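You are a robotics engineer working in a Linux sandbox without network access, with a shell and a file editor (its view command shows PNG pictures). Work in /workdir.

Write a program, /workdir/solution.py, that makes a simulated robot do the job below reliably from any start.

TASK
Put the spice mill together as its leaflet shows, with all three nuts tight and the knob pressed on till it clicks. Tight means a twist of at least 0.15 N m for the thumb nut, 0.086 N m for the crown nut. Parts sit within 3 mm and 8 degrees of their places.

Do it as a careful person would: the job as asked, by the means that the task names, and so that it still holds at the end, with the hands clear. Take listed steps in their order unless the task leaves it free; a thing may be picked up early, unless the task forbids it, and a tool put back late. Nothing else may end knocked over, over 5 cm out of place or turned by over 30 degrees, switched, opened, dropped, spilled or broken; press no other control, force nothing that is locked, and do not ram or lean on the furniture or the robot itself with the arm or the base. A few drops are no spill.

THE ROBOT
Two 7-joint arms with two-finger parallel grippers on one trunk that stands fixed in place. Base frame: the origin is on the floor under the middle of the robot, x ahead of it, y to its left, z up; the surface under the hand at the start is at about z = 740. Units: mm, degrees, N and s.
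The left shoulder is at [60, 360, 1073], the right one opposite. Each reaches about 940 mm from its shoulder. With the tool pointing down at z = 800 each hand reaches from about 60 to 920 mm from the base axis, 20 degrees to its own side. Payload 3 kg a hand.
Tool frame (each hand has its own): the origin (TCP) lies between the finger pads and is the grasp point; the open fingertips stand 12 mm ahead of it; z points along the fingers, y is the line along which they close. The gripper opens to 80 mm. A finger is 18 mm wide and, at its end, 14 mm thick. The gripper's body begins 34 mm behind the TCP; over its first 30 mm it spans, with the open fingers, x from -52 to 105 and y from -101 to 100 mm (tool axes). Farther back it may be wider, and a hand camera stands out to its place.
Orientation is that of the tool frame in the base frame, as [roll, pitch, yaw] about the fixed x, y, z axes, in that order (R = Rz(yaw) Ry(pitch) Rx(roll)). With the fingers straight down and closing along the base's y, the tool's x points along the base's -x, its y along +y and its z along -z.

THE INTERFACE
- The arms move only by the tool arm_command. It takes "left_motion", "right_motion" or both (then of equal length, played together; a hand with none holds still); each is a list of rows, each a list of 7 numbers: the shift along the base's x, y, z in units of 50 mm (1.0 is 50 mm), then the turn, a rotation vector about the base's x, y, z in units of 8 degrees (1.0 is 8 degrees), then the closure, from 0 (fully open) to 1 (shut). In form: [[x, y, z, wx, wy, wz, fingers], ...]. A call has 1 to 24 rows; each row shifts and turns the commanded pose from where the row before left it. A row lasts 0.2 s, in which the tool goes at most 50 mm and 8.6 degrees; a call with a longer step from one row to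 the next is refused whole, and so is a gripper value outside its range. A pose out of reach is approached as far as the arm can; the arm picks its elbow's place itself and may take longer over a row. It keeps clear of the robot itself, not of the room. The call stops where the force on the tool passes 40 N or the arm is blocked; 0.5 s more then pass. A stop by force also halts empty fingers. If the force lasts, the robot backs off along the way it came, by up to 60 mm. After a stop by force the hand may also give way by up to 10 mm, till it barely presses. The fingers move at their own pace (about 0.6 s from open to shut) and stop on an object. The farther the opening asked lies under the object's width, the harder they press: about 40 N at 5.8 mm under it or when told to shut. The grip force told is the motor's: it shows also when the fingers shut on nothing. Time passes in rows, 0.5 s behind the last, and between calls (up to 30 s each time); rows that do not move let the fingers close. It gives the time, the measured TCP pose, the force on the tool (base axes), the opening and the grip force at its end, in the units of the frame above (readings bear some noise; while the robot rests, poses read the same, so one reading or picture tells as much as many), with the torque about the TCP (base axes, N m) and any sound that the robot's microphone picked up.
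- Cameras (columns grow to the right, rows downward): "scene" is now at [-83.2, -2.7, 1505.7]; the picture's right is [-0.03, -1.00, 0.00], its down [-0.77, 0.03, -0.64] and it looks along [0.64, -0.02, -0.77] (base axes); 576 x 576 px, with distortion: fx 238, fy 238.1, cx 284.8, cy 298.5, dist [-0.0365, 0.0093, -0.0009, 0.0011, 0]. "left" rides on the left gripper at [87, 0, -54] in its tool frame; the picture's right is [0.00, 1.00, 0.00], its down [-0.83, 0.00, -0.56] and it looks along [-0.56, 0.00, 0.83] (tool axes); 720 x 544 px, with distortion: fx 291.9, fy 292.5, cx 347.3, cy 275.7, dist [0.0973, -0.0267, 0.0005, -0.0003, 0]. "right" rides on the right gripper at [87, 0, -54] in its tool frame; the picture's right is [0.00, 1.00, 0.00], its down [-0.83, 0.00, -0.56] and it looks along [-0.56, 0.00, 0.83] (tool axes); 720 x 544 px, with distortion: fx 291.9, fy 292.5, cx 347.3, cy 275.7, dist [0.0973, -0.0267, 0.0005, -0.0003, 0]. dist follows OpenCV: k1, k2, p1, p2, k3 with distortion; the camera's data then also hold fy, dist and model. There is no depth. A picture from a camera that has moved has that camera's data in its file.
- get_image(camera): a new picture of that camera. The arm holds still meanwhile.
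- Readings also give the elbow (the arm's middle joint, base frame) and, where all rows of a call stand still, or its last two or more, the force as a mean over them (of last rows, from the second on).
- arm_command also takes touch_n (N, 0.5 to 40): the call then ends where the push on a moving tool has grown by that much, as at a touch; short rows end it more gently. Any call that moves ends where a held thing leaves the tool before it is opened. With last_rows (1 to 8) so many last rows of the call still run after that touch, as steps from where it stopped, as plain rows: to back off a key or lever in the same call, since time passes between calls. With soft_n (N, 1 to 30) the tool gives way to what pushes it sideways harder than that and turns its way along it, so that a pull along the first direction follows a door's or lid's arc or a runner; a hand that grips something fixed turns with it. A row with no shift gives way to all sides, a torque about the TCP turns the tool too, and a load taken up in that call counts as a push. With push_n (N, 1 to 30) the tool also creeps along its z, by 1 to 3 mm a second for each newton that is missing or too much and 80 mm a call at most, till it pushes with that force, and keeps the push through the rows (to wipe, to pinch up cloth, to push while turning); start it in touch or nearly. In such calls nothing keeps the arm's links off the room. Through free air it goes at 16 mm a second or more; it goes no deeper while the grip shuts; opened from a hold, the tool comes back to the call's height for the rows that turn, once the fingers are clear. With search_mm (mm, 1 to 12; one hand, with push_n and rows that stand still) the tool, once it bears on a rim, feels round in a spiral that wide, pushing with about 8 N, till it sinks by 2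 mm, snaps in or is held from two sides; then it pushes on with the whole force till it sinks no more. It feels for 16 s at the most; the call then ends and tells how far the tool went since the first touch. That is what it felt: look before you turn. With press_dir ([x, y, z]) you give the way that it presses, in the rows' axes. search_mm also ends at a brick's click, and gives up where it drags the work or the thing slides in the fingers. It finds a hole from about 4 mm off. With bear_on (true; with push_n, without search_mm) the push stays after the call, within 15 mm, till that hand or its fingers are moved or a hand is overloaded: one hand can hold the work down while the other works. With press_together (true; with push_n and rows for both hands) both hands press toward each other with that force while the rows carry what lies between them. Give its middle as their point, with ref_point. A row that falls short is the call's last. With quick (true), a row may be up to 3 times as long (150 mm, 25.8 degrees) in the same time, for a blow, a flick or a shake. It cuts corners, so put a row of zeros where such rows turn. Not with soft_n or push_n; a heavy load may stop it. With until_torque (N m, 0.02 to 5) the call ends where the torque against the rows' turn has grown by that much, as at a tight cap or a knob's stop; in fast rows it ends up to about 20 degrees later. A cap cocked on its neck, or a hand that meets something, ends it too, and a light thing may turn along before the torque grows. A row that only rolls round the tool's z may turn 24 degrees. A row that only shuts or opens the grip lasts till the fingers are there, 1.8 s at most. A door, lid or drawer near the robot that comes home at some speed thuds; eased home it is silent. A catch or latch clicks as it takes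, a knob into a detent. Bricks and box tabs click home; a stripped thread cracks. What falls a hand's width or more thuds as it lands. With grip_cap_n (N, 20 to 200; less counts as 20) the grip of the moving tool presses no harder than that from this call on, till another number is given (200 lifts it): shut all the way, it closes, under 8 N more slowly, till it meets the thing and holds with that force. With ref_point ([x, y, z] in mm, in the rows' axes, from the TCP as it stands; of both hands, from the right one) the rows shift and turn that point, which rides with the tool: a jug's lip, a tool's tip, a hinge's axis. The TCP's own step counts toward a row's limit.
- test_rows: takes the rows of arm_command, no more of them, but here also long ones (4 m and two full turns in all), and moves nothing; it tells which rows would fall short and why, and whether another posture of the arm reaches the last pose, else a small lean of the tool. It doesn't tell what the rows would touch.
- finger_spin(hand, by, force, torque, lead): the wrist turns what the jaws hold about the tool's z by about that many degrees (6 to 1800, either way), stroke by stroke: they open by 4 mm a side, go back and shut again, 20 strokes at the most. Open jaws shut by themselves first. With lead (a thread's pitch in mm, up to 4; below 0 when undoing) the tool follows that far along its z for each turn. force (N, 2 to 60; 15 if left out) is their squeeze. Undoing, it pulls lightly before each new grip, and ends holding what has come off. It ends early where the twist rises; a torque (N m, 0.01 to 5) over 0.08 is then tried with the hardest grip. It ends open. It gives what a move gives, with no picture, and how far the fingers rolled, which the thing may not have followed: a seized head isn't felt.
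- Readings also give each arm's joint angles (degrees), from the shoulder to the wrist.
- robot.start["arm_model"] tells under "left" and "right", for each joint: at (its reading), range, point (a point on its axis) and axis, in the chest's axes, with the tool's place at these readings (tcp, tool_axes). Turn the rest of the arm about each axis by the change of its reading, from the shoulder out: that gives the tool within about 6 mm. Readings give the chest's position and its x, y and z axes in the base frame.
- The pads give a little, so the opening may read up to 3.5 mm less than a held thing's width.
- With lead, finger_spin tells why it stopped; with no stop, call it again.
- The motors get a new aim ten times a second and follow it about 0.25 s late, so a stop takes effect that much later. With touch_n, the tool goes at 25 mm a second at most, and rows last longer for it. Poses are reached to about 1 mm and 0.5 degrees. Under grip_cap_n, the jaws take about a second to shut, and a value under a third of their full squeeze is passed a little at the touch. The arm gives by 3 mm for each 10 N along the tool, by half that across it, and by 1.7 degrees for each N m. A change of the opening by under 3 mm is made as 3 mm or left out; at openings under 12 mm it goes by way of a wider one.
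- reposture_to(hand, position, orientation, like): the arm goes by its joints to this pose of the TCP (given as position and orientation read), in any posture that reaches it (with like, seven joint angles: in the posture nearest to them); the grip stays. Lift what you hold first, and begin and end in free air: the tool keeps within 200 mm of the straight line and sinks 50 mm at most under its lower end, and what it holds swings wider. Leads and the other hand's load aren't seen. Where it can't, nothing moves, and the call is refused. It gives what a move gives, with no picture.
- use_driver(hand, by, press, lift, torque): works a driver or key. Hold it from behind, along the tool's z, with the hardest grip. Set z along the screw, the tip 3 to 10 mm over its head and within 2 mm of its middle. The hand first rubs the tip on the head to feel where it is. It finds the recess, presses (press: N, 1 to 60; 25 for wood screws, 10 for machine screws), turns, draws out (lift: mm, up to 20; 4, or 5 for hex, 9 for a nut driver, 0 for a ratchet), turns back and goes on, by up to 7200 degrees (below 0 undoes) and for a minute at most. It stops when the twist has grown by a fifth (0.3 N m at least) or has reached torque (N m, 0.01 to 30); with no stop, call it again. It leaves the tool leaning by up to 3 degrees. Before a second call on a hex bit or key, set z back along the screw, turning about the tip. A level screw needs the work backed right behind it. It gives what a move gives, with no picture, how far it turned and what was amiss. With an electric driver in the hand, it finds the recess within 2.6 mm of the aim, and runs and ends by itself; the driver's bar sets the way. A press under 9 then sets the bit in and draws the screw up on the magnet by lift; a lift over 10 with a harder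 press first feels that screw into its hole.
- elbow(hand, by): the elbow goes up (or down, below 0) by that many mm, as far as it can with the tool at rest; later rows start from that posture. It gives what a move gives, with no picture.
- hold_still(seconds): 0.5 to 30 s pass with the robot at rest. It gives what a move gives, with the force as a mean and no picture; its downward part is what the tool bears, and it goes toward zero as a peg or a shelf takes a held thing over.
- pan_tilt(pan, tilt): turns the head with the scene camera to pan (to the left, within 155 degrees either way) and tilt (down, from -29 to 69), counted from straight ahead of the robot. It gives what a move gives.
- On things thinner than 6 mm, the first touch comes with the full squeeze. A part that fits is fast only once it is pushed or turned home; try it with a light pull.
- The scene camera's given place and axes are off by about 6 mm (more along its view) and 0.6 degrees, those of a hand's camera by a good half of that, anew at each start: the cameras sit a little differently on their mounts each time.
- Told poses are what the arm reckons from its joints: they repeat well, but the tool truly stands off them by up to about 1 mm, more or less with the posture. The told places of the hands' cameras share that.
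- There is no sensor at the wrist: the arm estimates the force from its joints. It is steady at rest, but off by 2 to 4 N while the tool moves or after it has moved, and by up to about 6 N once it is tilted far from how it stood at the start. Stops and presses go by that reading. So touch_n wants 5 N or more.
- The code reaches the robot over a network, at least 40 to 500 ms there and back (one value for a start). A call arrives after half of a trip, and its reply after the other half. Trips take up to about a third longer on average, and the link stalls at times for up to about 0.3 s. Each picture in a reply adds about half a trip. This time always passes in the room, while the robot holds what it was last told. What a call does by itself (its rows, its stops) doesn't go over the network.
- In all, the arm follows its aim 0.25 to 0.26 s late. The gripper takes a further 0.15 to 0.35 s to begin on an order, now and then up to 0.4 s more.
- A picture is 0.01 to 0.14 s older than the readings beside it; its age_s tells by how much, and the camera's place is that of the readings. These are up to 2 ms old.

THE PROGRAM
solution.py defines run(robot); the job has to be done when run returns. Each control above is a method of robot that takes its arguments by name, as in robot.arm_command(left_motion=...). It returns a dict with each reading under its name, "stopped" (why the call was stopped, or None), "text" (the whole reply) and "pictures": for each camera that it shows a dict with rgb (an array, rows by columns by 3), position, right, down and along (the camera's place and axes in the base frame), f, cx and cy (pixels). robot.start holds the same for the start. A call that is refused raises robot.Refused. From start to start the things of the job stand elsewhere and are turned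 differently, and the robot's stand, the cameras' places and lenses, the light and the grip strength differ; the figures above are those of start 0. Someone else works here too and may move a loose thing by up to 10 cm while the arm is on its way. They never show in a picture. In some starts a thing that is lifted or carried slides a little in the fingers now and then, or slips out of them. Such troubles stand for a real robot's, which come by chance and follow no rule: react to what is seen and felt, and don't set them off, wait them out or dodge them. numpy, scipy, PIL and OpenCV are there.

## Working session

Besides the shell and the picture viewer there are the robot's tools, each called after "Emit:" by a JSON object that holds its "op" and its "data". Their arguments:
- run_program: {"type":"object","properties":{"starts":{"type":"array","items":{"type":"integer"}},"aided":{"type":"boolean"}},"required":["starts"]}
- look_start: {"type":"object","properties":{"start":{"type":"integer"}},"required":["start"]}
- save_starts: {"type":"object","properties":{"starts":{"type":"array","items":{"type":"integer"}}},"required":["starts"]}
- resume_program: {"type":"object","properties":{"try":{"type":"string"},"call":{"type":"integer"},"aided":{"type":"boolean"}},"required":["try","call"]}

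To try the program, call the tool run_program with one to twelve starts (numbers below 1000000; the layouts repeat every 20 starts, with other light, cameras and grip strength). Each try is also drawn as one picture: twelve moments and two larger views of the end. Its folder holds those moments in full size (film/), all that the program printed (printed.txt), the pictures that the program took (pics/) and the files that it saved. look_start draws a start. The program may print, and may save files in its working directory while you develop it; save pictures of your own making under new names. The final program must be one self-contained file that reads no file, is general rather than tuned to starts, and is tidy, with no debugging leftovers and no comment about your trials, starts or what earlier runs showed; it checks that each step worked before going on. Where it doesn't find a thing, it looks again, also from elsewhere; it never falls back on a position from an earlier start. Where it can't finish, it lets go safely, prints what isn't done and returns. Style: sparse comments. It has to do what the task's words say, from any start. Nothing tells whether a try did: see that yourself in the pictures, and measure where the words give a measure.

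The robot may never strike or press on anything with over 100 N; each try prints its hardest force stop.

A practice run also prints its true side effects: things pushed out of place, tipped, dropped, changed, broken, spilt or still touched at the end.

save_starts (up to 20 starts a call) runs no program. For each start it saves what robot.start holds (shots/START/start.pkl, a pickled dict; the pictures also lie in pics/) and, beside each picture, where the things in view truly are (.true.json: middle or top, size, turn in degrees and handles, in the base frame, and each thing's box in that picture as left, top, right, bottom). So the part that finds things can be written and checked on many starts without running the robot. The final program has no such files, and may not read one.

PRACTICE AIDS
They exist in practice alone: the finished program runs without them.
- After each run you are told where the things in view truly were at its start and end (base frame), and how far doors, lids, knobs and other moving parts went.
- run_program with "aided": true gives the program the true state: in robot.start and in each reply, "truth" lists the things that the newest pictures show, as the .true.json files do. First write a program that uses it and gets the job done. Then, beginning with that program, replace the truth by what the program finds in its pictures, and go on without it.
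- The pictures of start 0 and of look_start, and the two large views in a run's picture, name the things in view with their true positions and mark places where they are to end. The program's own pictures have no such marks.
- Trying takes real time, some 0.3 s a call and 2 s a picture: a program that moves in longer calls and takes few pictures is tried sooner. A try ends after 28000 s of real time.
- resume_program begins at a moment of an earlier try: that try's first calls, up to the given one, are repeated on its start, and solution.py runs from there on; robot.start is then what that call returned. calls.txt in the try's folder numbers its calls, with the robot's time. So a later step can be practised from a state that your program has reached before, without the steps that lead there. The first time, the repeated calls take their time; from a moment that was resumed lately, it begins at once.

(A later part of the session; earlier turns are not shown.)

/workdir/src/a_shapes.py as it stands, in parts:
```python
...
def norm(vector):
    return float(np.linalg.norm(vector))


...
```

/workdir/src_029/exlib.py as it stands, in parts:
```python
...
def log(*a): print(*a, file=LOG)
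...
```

```bash
cd /workdir && cat runs/037_start*/log.txt | grep -E "^DROP" | sort -k2,3 | sed -E 's/ +/ /g; s/DROP //; s/\.0//g' | awk '{print}' | python3 -c "
import sys,re,collections
d=collections.defaultdict(list)
for l in sys.stdin:
    n=l.split(' from')[0]; at=re.findall(r'at \[([^\]]*)\]',l)[0].split(); r=re.findall(r'\(\[([^\]]*)\], (\d+)\)',l)
    d[n].append('h%s:%s'%(at[2].rstrip('.'),'/'.join('z%d t%s'%(float(c.split(',')[2])-740,t) for c,t in r)))
for n in d: print(n,'|',' | '.join(d[n]))
"; grep -h TROUBLE runs/037_start*/log.txt | cut -c1-200
```

```text
collar | h230:z4 t0 | h230:z4 t0 | h230:z4 t0 | h230:z4 t0 | h230:z4 t0 | h231:z4 t180 | h230:z4 t0 | h228: | h229:z4 t0
cone | h230:z14 t100 | h230:z10 t0 | h231:z10 t0 | h230: | h230:z10 t0 | h231:z10 t0 | h231: | h230:z10 t0 | h228:
crank | h232:z10 t0 | h230:z10 t0 | h230:z10 t0 | h230:z9 t90 | h229:z5 t171
crown nut | h230:z9 t0 | h230:z9 t0 | h231:z9 t0 | h230:z9 t0 | h230: | h230: | h229:z9 t0 | h231:z9 t0 | h231: | h231:z9 t0
drawer | h231:z20 t0 | h230:z20 t0 | h229: | h230: | h231:z31 t90 | h230:z68 t53 | h228:z20 t0 | h230:z20 t0 | h230:z29 t18
hopper | h229:z21 t0 | h230:z21 t0 | h230:z21 t0 | h229:z21 t0 | h230:z21 t0 | h230:z21 t0 | h229:z21 t0 | h229:z21 t0
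knob | h230:z13 t79 | h230: | h230:z13 t90 | h232: | h231:z13 t90 | h232:z17 t180 | h230:z12 t77
ring | h230:z11 t8 | h230:z8 t0 | h229:z8 t0 | h230:z86 t0 | h229:z23 t90 | h230:z8 t0 | h230: | h230:z8 t0 | h229:z14 t13 | h230:z8 t0
spacer | h231:z10 t0 | h230: | h230: | h230:z10 t0 | h230:z10 t0 | h232:z7 t90 | h229:z7 t90 | h231:z10 t0 | h231:z10 t0 | h229:
spindle | h230:z6 t93 | h243:z58 t0 | h244:z19 t108 | h243: | h229:z84 t93 | h244:z20 t110 | h230: | h243:z6 t93 | h244:z6 t93
thumb nut | h231:z7 t0/z7 t0 | h231:z7 t0/z7 t0 | h230:z7 t0/z7 t0 | h230:z7 t0/z7 t0 | h230: | h231:z7 t0/z7 t0 | h231: | h230:z7 t0/z7 t0 | h230: | h230:z7 t0/z7 t0 | h230: | h231:z7 t0/z7 t0 | h230: | h229:z7 t0/z7 t0
washer | h232: | h229:z2 t0 | h229:z2 t0 | h231:z2 t0 | h230:z2 t0 | h228:z2 t0 | h230:z80 t0
!!! TROUBLE pick:1323 < run:2161 the spindle is not where it was
!!! TROUBLE pick:1323 < run:2161 the thumb nut is not where it was
!!! TROUBLE pick:1323 < run:2161 the washer is not where it was
!!! TROUBLE pick:1323 < run:2161 the crank is not where it was
!!! TROUBLE route:799 < travel:807 < looks:1288 < pick:1318 < run:2161 there is no free way for the left hand
!!! TROUBLE pick:1323 < run:2161 the washer is not where it was
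!!! TROUBLE pick:1323 < run:2161 the thumb nut is not where it was
!!! TROUBLE pick:1341 < run:2161 the thumb nut could not be lifted
```

```bash
cd /workdir && cat > cmp.py <<'E'
import sys,re,glob,numpy as np
NAMES = {'spice mill box': 'box', 'mill drawer': 'drawer', 'mill spindle': 'spindle', 'cone burr': 'cone', 'ring burr': 'ring', 'brass spacer': 'spacer', 'mill hopper': 'hopper', 'nylon washer': 'washer', 'copper collar': 'collar', 'mill crank': 'crank', 'thumb nut': 'thumb nut', 'crown nut': 'crown nut', 'crank knob': 'knob', 'spindle block': 'block'}
for f in sorted(glob.glob('runs/037_start*/log.txt')):
    T=[];F=[]
    for l in open(f):
        m=re.match(r'TRUE (.*) \[(.*)\] (\d+) (\S+)',l)
        if m and m[1] in NAMES: T.append((NAMES[m[1]],np.array(m[2].split(','),float),int(m[3])))
        m=re.match(r'FOUND (.*) \[(.*)\] (\d+)',l)
        if m: F.append((m[1],np.array(m[2].split(),float),int(m[3])))
    out=[]
    for n,c,t in T:
        g=[x for x in F if x[0]==n and np.linalg.norm(x[1]-c)<6 and abs(x[2]-t)<15]
        if not g or t>3: out.append(f"{n} {c-[0,0,740]} t{t} {'ok' if g else 'MISS '+str([(x[1]-[0,0,740],x[2]) for x in F if x[0]==n])}")
    print(f.split('/')[1],len(T),len(F)); [print('    ',o) for o in out]
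E
python3 cmp.py
```

```text
037_start0 15 14
     ring [468.  99.  11.] t8 ok
     spacer [526.  90.   7.] t90 MISS [(array([ 531., -465.,   10.]), 0)]
     washer [462. 117.   2.] t0 MISS [(array([ 758., -165.,    2.]), 0)]
     collar [528.   0.   4.] t180 MISS [(array([528.,  -1.,   4.]), 0)]
     crown nut [ 753. -159.    9.] t0 MISS []
     knob [396.  31.  13.] t90 ok
037_start1 15 15
     spindle [476.  38.   6.] t93 MISS [(array([813.,  46.,   6.]), 93)]
     cone [466. 201.  14.] t100 ok
     knob [ 623. -283.   13.] t90 ok
037_start10 15 13
     drawer [572. -72.  68.] t53 MISS []
     spindle [756. 148.  20.] t110 MISS [(array([823., 144.,   6.]), 93)]
     crank [493.  46.   9.] t90 MISS []
     knob [ 628. -355.   13.] t90 ok
037_start2 15 15
     spindle [720.  96.  84.] t93 MISS [(array([920., -17.,   6.]), 93)]
     spacer [394. 187.   7.] t90 MISS [(array([ 631., -455.,   10.]), 0)]
     crank [629. 232.   5.] t171 MISS [(array([630., 236.,  10.]), 0)]
     knob [539.   4.  12.] t77 ok
037_start4 0 13
037_start5 0 14
037_start6 15 14
     ring [508. 140.  22.] t90 MISS []
     knob [ 757. -142.   13.] t90 ok
037_start7 0 14
037_start8 15 14
     drawer [522. -67.  29.] t18 MISS [(array([522., -70.,  20.]), 0)]
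     spindle [646. 183.  19.] t108 MISS [(array([815., 116.,   6.]), 93)]
     knob [478.  52.  17.] t180 MISS []
037_start9 15 15
     spindle [688. 196.   6.] t93 MISS [(array([872.,   2.,   6.]), 93)]
     knob [ 579. -174.   13.] t79 ok
```

```bash
cd /workdir; ls; wc -l src/*.py; cat build.sh; ls runs 2>/dev/null | tail -30
```

```text
__pycache__
build.sh
cmp.py
dr.py
dr2.py
dr3.py
ed.py
f1.py
f2.py
f3.py
fitlib.py
geo.py
k.py
layouts.py
lg.sh
lib.py
meas.py
mont.py
p_box.pkl
p_r.pkl
pics
rp.py
runs
shots
slides.py
slot.py
solution.py
src
src_028
src_029
start0
sv.py
sv10.py
sv11.py
sv2.py
sv3.py
sv4.py
sv5.py
sv6.py
sv7.py
sv8.py
sv9.py
t1.py
t2.py
t3.py
t4.py
t5.py
tab.py
   309 src/a_shapes.py
   210 src/b_vision.py
   174 src/c_arm.py
   142 src/d_bench.py
    35 src/dev.py
   161 src/e_chart.py
    11 src/ex1.py
    16 src/ex10.py
    41 src/ex11.py
    40 src/ex12.py
    28 src/ex13.py
    16 src/ex14.py
    19 src/ex15.py
    27 src/ex16.py
    26 src/ex2.py
    24 src/ex3.py
    18 src/ex4.py
    17 src/ex5.py
    38 src/ex6.py
    20 src/ex7.py
    17 src/ex8.py
    11 src/ex9.py
    38 src/ex_base.py
    54 src/exlib.py
   199 src/f_survey.py
   316 src/g_hands.py
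   148 src/h_box.py
   405 src/j_steps.py
     1 src/o1.py
  2561 total
#!/bin/bash
cd /workdir; cat src/[a-z]_*.py ${1:+src/dev.py} "$@" > solution.py; python3 -m py_compile solution.py
029_start6
029_start7
029_start8
029_start9
030_start7
031_start5
032_start5
033_start2
034_start2
035_start3
036_start11
036_start12
036_start13
036_start14
036_start15
036_start16
036_start17
036_start18
036_start19
036_start3
037_start0
037_start1
037_start10
037_start2
037_start4
037_start5
037_start6
037_start7
037_start8
037_start9
```

```bash
cd /workdir; cat src/a_shapes.py
```

```text
"""Assembles the spice mill in the order of its leaflet. Units: mm, degrees, N."""
import collections
import functools
import heapq
import itertools

import cv2
import numpy as np
from scipy.spatial.transform import Rotation

TABLE = 740.0
UP = np.array([0.0, 0.0, 1.0])


class Failed(Exception):
    """A step did not work."""


class Undone(Failed):
    """The step before has to be done again."""


# ---------------------------------------------------------------- poses

def frame(position=(0, 0, 0), rotation=None):
    pose = np.eye(4)
    pose[:3, 3] = position
    if rotation is not None:
        pose[:3, :3] = rotation
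    return pose


def shift(x=0.0, y=0.0, z=0.0):
    return frame((x, y, z))


def turn(x=0.0, y=0.0, z=0.0):
    return frame(rotation=Rotation.from_rotvec([x, y, z], degrees=True).as_matrix())


def standing(x, y, yaw=0.0, height=0.0):
    return shift(x, y, TABLE + height) @ turn(z=yaw)


def inverse(pose):
    return frame(-pose[:3, :3].T @ pose[:3, 3], pose[:3, :3].T)


def apply(pose, points):
    return np.asarray(points, float) @ pose[:3, :3].T + pose[:3, 3]


def spot(pose):
    return pose[:3, 3].copy()


def bearing(vector):
    return float(np.degrees(np.arctan2(vector[1], vector[0])))


def yaw_of(pose):
    return bearing(pose[:3, 0])


def facing(tool):
    return bearing(tool[:3, 1]) - 90


def tilt_of(pose):
    return float(np.degrees(np.arccos(np.clip(pose[2, 2], -1, 1))))


def fallen(pose):
    return tilt_of(pose) > 45


def lies(pose):
    return 45 < tilt_of(pose) < 135


def heading(angle):
    return np.array([np.cos(np.radians(angle)), np.sin(np.radians(angle)), 0.0])


def wrap(angle, period=360.0):
    return (angle + period / 2) % period - period / 2


def norm(vector):
    return float(np.linalg.norm(vector))


def apart(a, b):
    return norm(a[:2, 3] - b[:2, 3])


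def rotation_between(a, b):
    return Rotation.from_matrix(b[:3, :3] @ a[:3, :3].T).as_rotvec(degrees=True)


def raised(pose, by):
    return shift(z=by) @ pose


def rolled(pose, by):
    return frame(spot(pose)) @ turn(z=by) @ frame(rotation=pose[:3, :3])


def lean_of(tool):
    return 180 - tilt_of(tool)


def tool_at(position, yaw, pitch=0.0):
    """The camera looks toward yaw; a positive pitch swings the fingers that way too."""
    return frame(position) @ turn(z=yaw) @ turn(y=180 - pitch)


# ---------------------------------------------------------------- shapes

class Block:
    def __init__(self, x0, x1, y0, y1, z0, z1):
        self.low, self.high = np.sort([[x0, y0, z0], [x1, y1, z1]], axis=0).astype(float)

    def distance(self, points):
        out = np.maximum(self.low - points, points - self.high)
        return np.linalg.norm(np.maximum(out, 0), axis=-1) + np.minimum(out.max(-1), 0)

    def skin(self, step):
        lines = [np.linspace(a, b, int(np.ceil((b - a) / step)) + 1) for a, b in zip(self.low, self.high)]
        points = np.stack(np.meshgrid(*lines), -1).reshape(-1, 3)
        return points[self.distance(points) > -0.01]


class Round:
    def __init__(self, z0, z1, r0, r1=None, at=(0, 0), outline=False):
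        self.z0, self.z1, self.r0, self.r1 = z0, z1, r0, r0 if r1 is None else r1
        self.at, self.outline = np.array(at, float), outline

    def distance(self, points):
        z = points[..., 2]
        radial = np.linalg.norm(points[..., :2] - self.at, axis=-1) - np.interp(z, [self.z0, self.z1], [self.r0, self.r1])
        axial = np.maximum(self.z0 - z, z - self.z1)
        return np.hypot(np.maximum(radial, 0), np.maximum(axial, 0)) + np.minimum(np.maximum(radial, axial), 0)

    def skin(self, step):
        shares = np.linspace(0, 1, int(np.ceil((self.z1 - self.z0) / step)) + 1)
        rings = [(self.r0 + (self.r1 - self.r0) * s, self.z0 + (self.z1 - self.z0) * s) for s in shares]
        return np.vstack([circle(r, z, max(6, int(6.3 * r / step)), self.at)[:, :3] for r, z in rings])

    def silhouette(self, eye):
        away = eye[:2] - self.at
        slope = (self.r1 - self.r0) / (self.z1 - self.z0)
        cosine = (self.r0 + slope * (eye[2] - self.z0)) / max(norm(away), 1e-6)
        if abs(cosine) > 0.95:
            return []
        sides = [heading(bearing(away) + s * np.degrees(np.arccos(cosine)))[:2] for s in (1, -1)]
        count = int(np.clip((self.z1 - self.z0) / 1.5, 3, 14))
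        return [line([*(self.at + u * self.r0), self.z0], [*(self.at + u * self.r1), self.z1], count) for u in sides]


def line(a, b, count=10):
    """Edge samples, each a point and its tangent."""
    a, b = np.array(a, float), np.array(b, float)
    shares = (np.arange(count)[:, None] + 0.75) / (count + 0.5)
    return np.hstack([a + (b - a) * shares, np.tile((b - a) / norm(b - a), (count, 1))])


def circle(radius, z, count=32, at=(0, 0)):
    a = np.linspace(0, 2 * np.pi, count, endpoint=False)
    return np.column_stack([at[0] + radius * np.cos(a), at[1] + radius * np.sin(a), z + 0 * a, -np.sin(a), np.cos(a), 0 * a])


def chain(corners, z, step):
    return np.vstack([line([*a, z], [*b, z], max(3, int(norm(np.subtract(a, b)) / step)))
                      for a, b in zip(corners, corners[1:])])


def rectangle(x0, x1, y0, y1, z, step):
    return chain([(x0, y0), (x1, y0), (x1, y1), (x0, y1), (x0, y0)], z, step)


def both_ends(edges):
    return np.vstack([edges, edges * [-1, -1, 1, -1, -1, 1]])


class Shape:
    """Solids for hiding and collisions, edges for fitting; period is its symmetry about z (0: round).
    Crests are rounded edges, with the solid on their left: they show only in outline."""

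    def __init__(self, solids, edges=(), voids=(), period=0, underside=(), crests=()):
        self.solids, self.voids, self.period, self.underside, self.crests = solids, voids, period, underside, crests
        self.edges = np.vstack(edges) if len(edges) else np.zeros((0, 6))
        self.skin = np.vstack([s.skin(8) for s in solids])
        self.low, self.high = self.skin.min(0), self.skin.max(0)
        self.middle, self.height = (self.low + self.high) / 2, self.high[2]
        self.radius = np.linalg.norm(self.skin[:, :2], axis=1).max()

    def distance(self, points):
        distance = np.min([s.distance(points) for s in self.solids], axis=0)
        for void in self.voids:
            distance = np.maximum(distance, -void.distance(points))
        return distance

    def contour(self, pose, eye):
        eye = apply(inverse(pose), eye)
        sides = [e for s in self.solids if isinstance(s, Round) and s.outline for e in s.silhouette(eye)]
        crests = [e[np.cross(eye - e[:, :3], e[:, 3:])[:, 2] < 0] for e in self.crests]
        return np.vstack([self.edges, *sides, *crests, *(self.underside if fallen(pose) else ())])

    def span(self, pose):
        """The heights of its lowest and its highest point."""
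        heights = apply(pose, np.vstack([s.skin(3) for s in self.solids]))[:, 2]
        return heights.min(), heights.max()


def bored(height, radius, bore):
    return Shape([Round(0, height, radius, outline=height > 10)], [circle(radius - 0.15, height, 36), circle(bore, height, 24)],
                 [Round(-1, height + 1, bore)], underside=[circle(radius - 0.15, 0, 36), circle(bore, 0, 24)])


LID = 78.0
BUSH = 64.0
TIP = 152.0
STUDS = ((58.3, -58.3), (-58.3, 58.3))
CRANK_THROW = 70.2

SHAPES = {
    'box': Shape(
        [Block(-85, 85, -85, 85, 0, 10), Block(-70, 70, -70, 70, 10, 70), Block(-76, 76, -76, 76, 70, LID)]
        + [Round(LID, 96, 3, at=s, outline=True) for s in STUDS],
        [rectangle(-76, 76, -76, 76, LID, 6), rectangle(-85, 85, -85, 85, 10, 14),
         both_ends(chain([(-23.1, 4.2), (-23.1, 23.1), (23.1, 23.1), (23.1, 4.2)], LID, 3)),
         both_ends(chain([(23.1, 4.2), (29.2, 4.2), (29.2, -4.2), (23.1, -4.2)], LID, 2)),
         circle(7.5, BUSH, 20), circle(4.5, BUSH, 14)],
        [Block(-23.1, 23.1, -23.1, 23.1, 70, 80), Block(-29.2, 29.2, -4.2, 4.2, 70, 80),
         Block(-17, 17, -17, 17, 60, 72), Block(-30.3, 30.3, -71, 36, 10, 48)], period=180),
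    'drawer': Shape(
        [Block(-29, 29, 0, 100, 0, 35), Block(-32, 32, -8, 0, 0, 39.5), Block(-9, 9, -29, -8, 10, 28)],
        [chain([(32, 0), (32, -8), (-32, -8), (-32, 0)], 39.5, 3)] + [line((x, 2, 0), (x, 100, 0), 14) for x in (-28.7, 28.7)],
        [Block(-25, 25, 4, 96, 4, 40)], period=360,
        crests=[chain([(29, 2), (29, 99.7), (-29, 99.7), (-29, 2)], 35, 4), rectangle(25, -25, 4, 96, 35, 5)]),
    'drawer knob': Shape([Round(0, 8, 3, outline=True), Round(8, 19, 9.5, outline=True)], [circle(9.5, 8, 24), circle(9.5, 19, 24)]),
    'block': Shape([Block(-30, 30, -30, 30, 0, 22)], [rectangle(-30, 30, -30, 30, 22, 4)], period=90),
    'spindle': Shape(
        [Round(0, 16, 4.2, outline=True), Round(16, 18, 7.5), Round(18, 84, 4.5, outline=True),
         Block(-3.2, 3.2, -3.2, 3.2, 84, 92), Round(92, 103, 2.9, outline=True)],
        [circle(7.5, 18, 24)], period=90, underside=[circle(7.5, 16, 24), circle(4.2, 0, 12), circle(2.9, 103, 12)]),
    'square': Shape(
        [Block(-3.2, 3.2, -3.2, 3.2, 85, 92), Round(92, 103, 2.9, outline=True)],
        [rectangle(-3.2, 3.2, -3.2, 3.2, 92, 0.8)]
        + [line((x, y, 85.5), (x, y, 92), 7) for x in (-3.2, 3.2) for y in (-3.2, 3.2)], period=90),
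    'cone': Shape([Round(0, 6, 14.9), Round(6, 20, 14.9, 11.5, outline=True)],
                  [circle(11.5, 20, 36), circle(4.75, 20, 24), circle(14.9, 0, 20)], [Round(-1, 21, 4.75)],
                  underside=[circle(14.9, 0, 21), circle(4.75, 0, 24)]),
    'ring': Shape(
        [Round(0, 16, 22.3), Block(-28.1, 28.1, -3.55, 3.55, 0, 8)],
        [circle(22.2, 16, 44), circle(16.65, 16, 36),
         both_ends(chain([(22.5, 3.55), (28.1, 3.55), (28.1, -3.55), (22.5, -3.55)], 7.8, 1.2))],
        [Round(-1, 17, 16.65)], period=180),
    'spacer': bored(20, 8, 4.7),
    'hopper': Shape(
        [Round(0, 3, 34), Round(3, 34, 26, 43.6), Block(-93.4, 93.4, -10.9, 10.9, 0, 3.4),
         Block(-40, 40, -6, 6, 30, 36), Round(30, 42, 10.5)],
        [circle(43.6, 34.2, 44), circle(40.5, 34.2, 36), circle(10.5, 41.8, 24), circle(4.85, 41.8, 20),
         both_ends(chain([(46, 10.9), (93.4, 10.9), (93.4, -10.9), (46, -10.9)], 3.4, 3.5)),
         both_ends(circle(3.9, 3.4, 12, (82.5, 0))),
         both_ends(line((13, 6, 36), (38, 6, 36), 7)), both_ends(line((13, -6, 36), (38, -6, 36), 7))],
        [Round(3, 34.1, 23, 40.5)], period=180),
    'thumb nut': Shape([Round(0, 4, 6), Round(4, 14, 12.2, outline=True)], [circle(12.1, 14, 36), circle(2.8, 14, 20)],
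                       underside=[circle(12.1, 4, 36), circle(6, 0, 28), circle(2.8, 0, 20)]),
    'washer': bored(5, 11, 4.7),
    'collar': bored(8, 18.8, 4.75),
    'crank': Shape(
        [Block(-10, 82, -9, 9, 0, 8), Round(8, 20, 3, at=(CRANK_THROW, 0), outline=True)],
        [rectangle(-10, 82, -9, 9, 7.8, 2.5), rectangle(-3.5, 3.5, -3.5, 3.5, 8, 1.4)], period=360),
    'crown nut': Shape([Round(0, 12, 11.4, outline=True), Round(12, 16, 10.5, 8.5), Round(16, 19, 8.5, 3)],
                       [circle(11.3, 12, 40), circle(11.4, 0, 24)], underside=[circle(2.8, 0, 16)]),
    'knob': Shape(
        [Round(0, 13, 9.3, outline=True), Round(13, 18, 9.3, 13, outline=True),
         Round(18, 29, 13, outline=True), Round(29, 34, 13, 7.6, outline=True)],
        [circle(9.2, 0, 20), circle(3, 0, 10), circle(9.3, 13, 16), circle(13, 29, 20), circle(7.6, 34, 16)]),
}


WRIST = Shape([Round(-70, -35, 45, 75), Round(-35, 70, 75)])
FAR = 30.0


def gap(a, pose_a, b, pose_b):
    """The distance between two shapes, counted up to FAR."""
    least = FAR
    for one, other, relative in ((a, b, inverse(pose_b) @ pose_a), (b, a, inverse(pose_a) @ pose_b)):
        points = apply(relative, one.skin)
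        points = points[((points > other.low - FAR) & (points < other.high + FAR)).all(1)]
        if len(points):
            least = min(least, float(other.distance(points).min()))
    return least


@functools.lru_cache(None)
def hand_shape(width):
    """The gripper in its tool frame: z runs along the fingers."""
    w = width / 2
    fingers = [b for s in (1, -1) for b in (
        Block(-9, 9, s * w, s * (w + 14), -5, 12), Block(-9.5, 9.5, s * (w + 9), s * (w + 21), -15, -5),
        Block(-10.5, 10.5, s * (w + 12), s * (w + 27), -34, -15))]
    return Shape(fingers + [
        Block(-21, 21, -101, 101, -105, -34), Block(-53, -21, -17, 17, -82, -43), Block(21, 75, -6, 6, -97, -70),
        Block(73, 110, -16, 16, -84, -47), Round(-250, -105, 47)])
```

```bash
cd /workdir; cat src/b_vision.py src/c_arm.py
```

```text
# ---------------------------------------------------------------- fitting shapes to pictures

MARCH = np.concatenate([[1.0, 1.8, 2.8, 4.0], np.arange(6.0, 130.0, 3.0)])
GAIN = np.float32(10000)


def edge_tensor(image, blur):
    gx, gy = (cv2.Sobel(image, cv2.CV_32F, *order, scale=0.125) for order in ((1, 0), (0, 1)))
    return cv2.GaussianBlur(np.dstack([cv2.transform(t, np.ones((1, 3))) for t in (gx * gx, gx * gy, gy * gy)]), (0, 0), blur)


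class View:
    """One picture of a hand's camera; hiders are (shape, pose) that stand in the way."""

    def __init__(self, picture, arm):
        self.picture, self.arm, self.tool = picture, arm, arm.pose
        self.hand = [(hand_shape(round(arm.width)), self.tool)]
        self.hiders = []
        self.told = frame(picture['position'], np.column_stack([picture['right'], picture['down'], picture['along']]))
        self.pose = self.told @ arm.mount
        self.size = np.array(picture['rgb'].shape[1::-1])
        image = cv2.GaussianBlur(np.log(picture['rgb'].astype(np.float32) + 25), (0, 0), 0.7)
        self.image = (image * GAIN).astype(np.uint16)
        self.floor = 0.025 + 2 * float(np.median(np.linalg.norm(np.diff(image[::4], axis=1), axis=2)))

    def pixels(self, points):
        p = (points - self.pose[:3, 3]) @ self.pose[:3, :3]
        depth = np.maximum(p[..., 2], 1.0)
        x, y = np.clip(p[..., 0] / depth, -1.7, 1.7), np.clip(p[..., 1] / depth, -1.4, 1.4)
        k1, k2, p1, p2, k3 = self.picture['dist']
        r2 = x * x + y * y
        r = np.minimum(r2, 2.6)
        radial = 1 + r * (k1 + r * (k2 + r * k3))
        u = self.picture['f'] * (x * radial + 2 * p1 * x * y + p2 * (r2 + 2 * x * x)) + self.picture['cx']
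        v = self.picture['fy'] * (y * radial + p1 * (r2 + 2 * y * y) + 2 * p2 * x * y) + self.picture['cy']
        return np.stack([u, v], -1)

    def within(self, pixels):
        return ((pixels > 4) & (pixels < self.size - 5)).all(-1)

    def sample(self, pixels, image=None):
        image = self.image if image is None else image
        flat = pixels.reshape(-1, 2).astype(np.float32)
        if not len(flat):
            return np.zeros((*pixels.shape[:-1], image.shape[2]), np.float32)
        padded = np.resize(flat, (-(-len(flat) // 512) * 512, 2)).reshape(-1, 512, 2)
        values = cv2.remap(image, padded, None, cv2.INTER_LINEAR, borderMode=cv2.BORDER_REPLICATE)
        values = values.reshape(-1, image.shape[2])[:len(flat)].reshape(*pixels.shape[:-1], image.shape[2])
        return values / GAIN if image is self.image else values

    def scale(self, point):
        """Millimetres per pixel at a point."""
        return max(float((point - spot(self.pose)) @ self.pose[:3, 2]), 30.0) / self.picture['f']

    def wood(self):
        """The table's colour in this picture."""
        points = np.stack(np.meshgrid(np.arange(350, 800, 8), np.arange(-380, 300, 8), [TABLE]), -1).reshape(-1, 3)
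        pixels = self.pixels(points)
        pixels = pixels[self.within(pixels)]
        colours = self.sample(pixels[self.mask()[tuple(pixels.astype(int).T[::-1])] > 0])
        return np.median(colours if len(colours) else self.image.reshape(-1, 3) / GAIN, axis=0)

    def tint(self, colours):
        return (colours - self.wood) @ np.float32([[1, -0.5, 1 / 3], [0, 1, 1 / 3], [-1, -0.5, 1 / 3]])

    def mask(self):
        """1 at the pixels that neither the hand nor a hider covers."""
        mask = np.pad(np.ones(self.size[::-1] - 24, np.uint8), 12)
        for shape, pose in self.hand + self.hiders:
            for solid in shape.solids:
                points = apply(pose, solid.skin(12))
                points = points[(points - spot(self.pose)) @ self.pose[:3, 2] > 15]
                if len(points) > 2:
                    hull = cv2.convexHull(self.pixels(points).astype(np.int32))
                    cv2.fillConvexPoly(mask, hull, 0)
                    cv2.polylines(mask, [hull], True, 0, int(np.clip(8 / self.scale(points.mean(0)), 4, 30)))
        return mask

    def sees(self, points, own=None):
        eye = spot(self.pose)
        rays = eye - points
        length = np.linalg.norm(rays, axis=1, keepdims=True)
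        rays = rays / length
        seen = self.within(self.pixels(points))
        if own is not None:
            shape, pose = own
            seen &= shape.distance(apply(inverse(pose), points[:, None] + MARCH[:, None] * rays[:, None])).min(1) > -0.45
        shares = np.linspace(0, 1, 40)[:, None]
        for shape, pose in self.hand + self.hiders:
            local, local_eye = apply(inverse(pose), points), apply(inverse(pose), eye)
            way = (local_eye - local) / length
            ends = (np.stack([shape.low - 1, shape.high + 1])[:, None] - local) / np.where(way == 0, 1e-9, way)
            near = np.maximum(ends.min(0).max(1), 1.5)
            far = np.minimum(ends.max(0).min(1), length[:, 0] - 32)
            hit = seen & (far > near)
            if hit.any():
                steps = near[hit, None, None] + shares * (far - near)[hit, None, None]
                seen[hit] = shape.distance(local[hit, None] + steps * way[hit, None]).min(1) > 0.3
        return seen

    def edges(self, shape, pose):
        """The shape's edge samples that show in this picture, in the shape's frame."""
        edges = shape.contour(pose, spot(self.pose))
        return edges[self.sees(apply(pose, edges[:, :3]), (shape, pose))]

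    def normals(self, points, tangents):
        pixels = self.pixels(points)
        along = self.pixels(points + 0.1 * tangents) - pixels
        along /= np.linalg.norm(along, axis=-1, keepdims=True) + 1e-9
        return pixels, np.stack([-along[..., 1], along[..., 0]], -1)

    def strength(self, pixels, normals, blur):
        """From 0 to 1: how clearly an edge with these normals runs through these pixels."""
        corners = np.clip([pixels.reshape(-1, 2).min(0) - 14, pixels.reshape(-1, 2).max(0) + 14], [[0], [8]], self.size - [[8], [0]])
        (left, top), (right, bottom) = corners.astype(int)
        tensor = edge_tensor(self.image[top:bottom, left:right] / GAIN, blur)
        xx, xy, yy = np.moveaxis(self.sample(pixels - (left, top), tensor), -1, 0)
        across = xx * normals[..., 0] ** 2 + 2 * xy * normals[..., 0] * normals[..., 1] + yy * normals[..., 1] ** 2
        across, along = np.sqrt(np.maximum(across, 0)), np.sqrt(np.maximum(xx + yy - across, 0))
        return np.maximum(across - along, 0) / (across + 2 * self.floor) * self.within(pixels)

    def snap(self, pixels, normals, reach):
        """The offset along each normal to the nearest clear edge, and a weight for it."""
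        offsets = np.arange(-reach - 1, reach + 1.01, 0.5)
        along = normals[:, None, ::-1] * [1, -1]
        track = pixels[:, None] + offsets[:, None] * normals[:, None]
        profile = sum(self.sample(track + k * along) for k in (-1, 0, 1)) / 3
        slope, offsets = np.linalg.norm(profile[:, 2:] - profile[:, :-2], axis=2), offsets[1:-1]
        peak = (slope[:, 1:-1] >= slope[:, :-2]) & (slope[:, 1:-1] >= slope[:, 2:])
        best = np.argmax(peak * slope[:, 1:-1] * np.exp(-0.5 * (offsets[1:-1] / (0.7 * reach)) ** 2), 1)
        rows = np.arange(len(best))
        a, b, c = (slope[rows, best + k] for k in range(3))
        found = offsets[best + 1] + 0.5 * np.clip(0.5 * (a - c) / (a - 2 * b + c - 1e-9), -1, 1)
        return found, peak[rows, best] * np.clip((b - 0.5 * self.floor) / (1.5 * self.floor), 0, 1)


def rate(views, shape, pose, moves, blur):
    """The edge score of the shape after each of the moves, which are poses in its own frame."""
    total, count = np.zeros(len(moves)), 0
    poses = pose @ np.asarray(moves)
    for view in views:
        edges = view.edges(shape, pose)
        if len(edges) < 8:
            continue
        points = edges[:, :3] @ poses[:, :3, :3].transpose(0, 2, 1) + poses[:, None, :3, 3]
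        tangents = edges[:, 3:] @ poses[:, :3, :3].transpose(0, 2, 1)
        total += view.strength(*view.normals(points, tangents), blur).sum(1)
        count += len(edges)
    return total / max(count, 40)


def sweep(views, shape, pose, reach, step, yaws=(0,), axes=np.eye(3)[:2]):
    """The best pose on a grid along two axes and over the yaws, with its score."""
    offsets = np.arange(-np.floor(reach / step), np.floor(reach / step) + 1) * step
    grid = np.array([a * axes[0] + b * axes[1] for a in offsets for b in offsets if np.hypot(a, b) <= reach + step / 2])
    blur = round(float(np.clip(0.5 * step / min(v.scale(spot(pose)) for v in views), 0.6, 4)) * 2) / 2
    best = (-1.0, pose)
    for yaw in yaws:
        pivot = apply(pose, shape.middle)
        start = frame(pivot) @ turn(z=yaw) @ frame(-pivot) @ pose
        moves = np.tile(np.eye(4), (len(grid), 1, 1))
        moves[:, :3, 3] = grid @ start[:3, :3]
        scores = rate(views, shape, start, moves, blur)
        if scores.max() > best[0]:
            best = (float(scores.max()), start @ moves[scores.argmax()])
    return best[1], best[0]


UPRIGHT = (20, 20, 0.7, 0.01, 0.01, 20)


def refine(views, shape, pose, spread, axes=np.eye(3), pivot=(0, 0, 0), reaches=(3, 2, 1.5, 1.5), mount=False):
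    """Fits the pose to the edges. spread holds the prior's three shifts and turns along axes; with mount, the
    camera's seat is fitted too. Returns the pose and the share of the edge samples that found their edge."""
    weight = 1 / np.square([*spread] + ([3, 3, 3, 0.4, 0.4, 0.4] if mount else []))
    total, support = np.zeros(len(weight)), 0.0
    for reach in reaches:
        centre = apply(pose, pivot)
        rows, gaps, trust = [], [], []
        for view in views:
            edges = view.edges(shape, pose)
            if not len(edges):
                continue
            points = apply(pose, edges[:, :3])
            pixels, normals = view.normals(points, edges[:, 3:] @ pose[:3, :3].T)
            found, clear = view.snap(pixels, normals, reach)
            pull = np.column_stack([((view.pixels(points + 0.1 * e) - pixels) * normals).sum(1) * 10 for e in np.eye(3)])
            row = [pull @ axes, np.radians(np.cross(points - centre, pull)) @ axes]
            if mount:
                row += [-pull @ view.pose[:3, :3], -np.radians(np.cross(points - spot(view.pose), pull)) @ view.pose[:3, :3]]
            rows.append(np.hstack(row))
            gaps.append(found)
            trust.append(clear)
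        if sum(map(len, rows)) < 12:
            return pose, 0.0
        rows, gaps, trust = np.vstack(rows), np.concatenate(gaps), np.concatenate(trust)
        step = np.zeros(len(weight))
        for _ in range(6):
            w = trust / (1 + ((gaps - rows @ step) / (reach / 3)) ** 2)
            step = np.linalg.solve(rows.T @ (rows * w[:, None]) + np.diag(weight), rows.T @ (w * gaps) - weight * total)
        total += step
        support = float((trust * (abs(gaps - rows @ step) < 0.9)).sum() / max(len(trust), 30))
        pose = frame(centre + axes @ step[:3]) @ turn(*(axes @ step[3:6])) @ frame(-centre) @ pose
        if mount:
            for view in views:
                view.pose = view.pose @ frame(step[6:9]) @ turn(*step[9:])
    return pose, support


# ---------------------------------------------------------------- one arm

SHOULDERS = {'left': np.array([60.0, 360.0, 1073.0]), 'right': np.array([60.0, -360.0, 1073.0])}
OPEN = 80.0


class Arm:
    def __init__(self, robot, side):
        self.robot, self.side = robot, side
        self.sign = 1 if side == 'left' else -1
        self.shoulder = SHOULDERS[side]
        self.reading = robot.start
        self.aim = self.pose
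        self.rest = tool_at([400, 560 * self.sign, TABLE + 280], 0)
        self.opening = OPEN
        self.mount = np.eye(4)
        self.stopped = None
        self.other = None
        self.load = self.grasp = self.hold = self.sight = self.origin = None
        self.parked = self.clicked = False

    @property
    def pose(self):
        rotation = Rotation.from_euler('xyz', self.reading[self.side + '_orientation'], degrees=True)
        return frame(self.reading[self.side + '_position'], rotation.as_matrix())

    @property
    def force(self):
        return np.array(self.reading[self.side + '_contact_force'], float)

    @property
    def torque(self):
        return np.array(self.reading[self.side + '_ft_torque'], float)

    @property
    def width(self):
        return float(self.reading[self.side + '_grip_width'])

    def wrist_angle(self, pose):
        """The turn of the last joint, about; it ranges from -209 to 119."""
        wrist = spot(pose) - 150 * pose[:3, 2]
        return wrap(self.sign * (facing(pose) - bearing(wrist - self.shoulder)) + 45) - 45

    def wrist(self, pose):
        along = pose[:3, 2]
        flange = spot(pose) - 207 * along
        inward = self.shoulder - flange
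        inward -= (inward @ along) * along
        return flange + 88 * inward / norm(inward)

    def reaches(self, pose, margin=8.0, roll=0.0):
        stretch = self.wrist(pose) - self.shoulder
        return (norm(stretch[:2]) > 238 + margin and norm(stretch) < 712 - margin
                and abs(self.wrist_angle(pose) + 45) + roll < 160 - min(margin, 8))

    def strain(self, pose):
        """How awkward the pose is: a twisted wrist, a stretched arm, fingers that point back at the robot."""
        backward = max(-pose[:3, 2] @ heading(bearing(spot(pose) - self.shoulder)), 0)
        return abs(self.wrist_angle(pose) + 30) / 40 + norm(self.wrist(pose) - self.shoulder) / 150 + 12 * backward

    def rows(self, start, poses):
        steps = [[*((spot(b) - spot(a)) / 50), *(rotation_between(a, b) / 8)] for a, b in zip([start] + poses, poses)]
        return [[0.0 if abs(v) < 1e-6 else float(v) for v in step] + [1 - self.opening / OPEN] for step in steps]

    def call(self, name, **arguments):
        self.reading = self.other.reading = getattr(self.robot, name)(**arguments)
        self.stopped = self.reading['stopped']
        self.clicked |= any(line.startswith('heard') and 'thud' not in line for line in self.reading['text'].splitlines())
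        if self.stopped:
            self.other.aim = self.other.pose

    def play(self, poses, opening=None, **options):
        """Runs through the poses, a row each. Returns whether it got to the end."""
        if opening is not None:
            self.opening = float(np.clip(opening, 0, OPEN))
        for first in range(0, len(poses), 24):
            batch = poses[first:first + 24]
            self.call('arm_command', **{self.side + '_motion': self.rows(self.aim, batch)}, **options)
            self.aim, self.parked = batch[-1], False
            short = self.side + ' hand out of reach' in self.reading['text']
            if self.stopped or short or 'push_n' in options or 'soft_n' in options:
                self.aim = self.pose
            if self.stopped or short:
                return False
        return True

    def way(self, start, goal, step=45.0):
        """Poses from start to goal in a straight line, the wrist turning the way that its joint allows."""
        yaws = [facing(start), facing(goal)]
        swing = wrap(bearing(spot(goal) - self.shoulder) - bearing(spot(start) - self.shoulder))
        about = self.sign * (self.wrist_angle(goal) - self.wrist_angle(start)) + swing
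        yaw = about + wrap(yaws[1] - yaws[0] - about)
        leans = [turn(z=-y) @ frame(rotation=p[:3, :3]) for y, p in zip(yaws, (start, goal))]
        lean = rotation_between(*leans)
        travel = spot(goal) - spot(start)
        count = int(max(1, np.ceil(norm(travel) / step), np.ceil((abs(yaw) + norm(lean)) / 8.2)))
        return [frame(spot(start) + travel * s) @ turn(z=yaws[0] + yaw * s) @ turn(*(lean * s)) @ leans[0]
                for s in np.arange(1, count + 1) / count]

    def move(self, *goals, step=45.0, opening=None, **options):
        poses, start = [], self.aim
        for goal in goals:
            poses += self.way(start, goal, step)
            start = goal
        return self.play(poses, opening, **options)

    def slide(self, offset, **options):
        return self.move(frame(offset) @ self.aim, **options)

    def ease(self, goal, touch):
        """Goes to goal by touch. The force is read roughly, so a stop counts only where another try gets no farther."""
        for trial in range(7):
            before = spot(self.pose)
            if self.move(goal, step=3, touch_n=touch + lean_of(goal) / 10 + 1.5 * trial):
                return True
            if self.load:
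                self.check_grip()
            if norm(spot(self.pose) - before) < 1.5:
                break
        return norm(spot(self.pose) - spot(goal)) < 1.2

    def settle(self, goal, within=0.25, tries=5):
        """Works off what joint friction leaves of the way to goal, sideways and in the turn."""
        for _ in range(tries):
            gap, twist = spot(goal) - spot(self.pose), rotation_between(self.pose, goal)
            if norm(gap[:2]) < within and abs(gap[2]) < 0.8 and norm(twist) < 0.4:
                break
            twist = np.clip(twist, -2, 2) * (0.7 if norm(twist) > 0.25 else 0)
            aim = frame(spot(self.aim) + 0.8 * np.clip(gap, -3, 3)) @ turn(*twist) @ frame(rotation=self.aim[:3, :3])
            self.play([aim, aim])

    def grip(self, opening, **options):
        self.play([self.aim], opening, **options)
        for _ in range(3):
            width = self.width
            self.play([self.aim])
            if abs(self.width - width) < 0.3:
                break
        return self.width

    def check_grip(self):
        if self.width < self.grasp.span / 2:
            raise Failed('the %s has left the fingers' % self.load.name)

    def rolls(self, start, by):
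        return [rolled(start, by * share) for share in np.linspace(0, 1, int(abs(by) / 22) + 2)[1:]]

    def regrip(self, opening, drop, roll, cap):
        """Opens, sinks, rolls back and shuts again."""
        poses = [self.aim, raised(self.aim, -drop)]
        poses += self.rolls(poses[-1], roll)
        self.opening = opening
        rows = self.rows(self.aim, poses) + [[0.0] * 6 + [1.0]]
        self.call('arm_command', **{self.side + '_motion': rows}, grip_cap_n=cap)
        self.aim, self.opening = self.pose if self.stopped else poses[-1], 0.0

    def square_elbow(self):
        """Brings the elbow back over the line from shoulder to wrist, which it leaves bit by bit."""
        across = heading(bearing(self.wrist(self.pose) - self.shoulder) + 90)
        if abs((self.reading[self.side + '_elbow'] - self.shoulder) @ across) > 45:
            self.call('elbow', hand=self.side, by=200)
            if self.stopped:
                self.aim = self.pose

    def reposture(self, goal):
        like = [-self.sign * bearing(spot(goal) - self.shoulder), 0, 0, 130, 0, 55, self.wrist_angle(goal)]
        angles = Rotation.from_matrix(goal[:3, :3]).as_euler('xyz', degrees=True)
        self.call('reposture_to', hand=self.side, position=spot(goal).tolist(), orientation=angles.tolist(), like=like)
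        self.aim = self.pose

    def view(self):
        return View(self.robot.get_image(camera=self.side)['pictures'][self.side], self)
```

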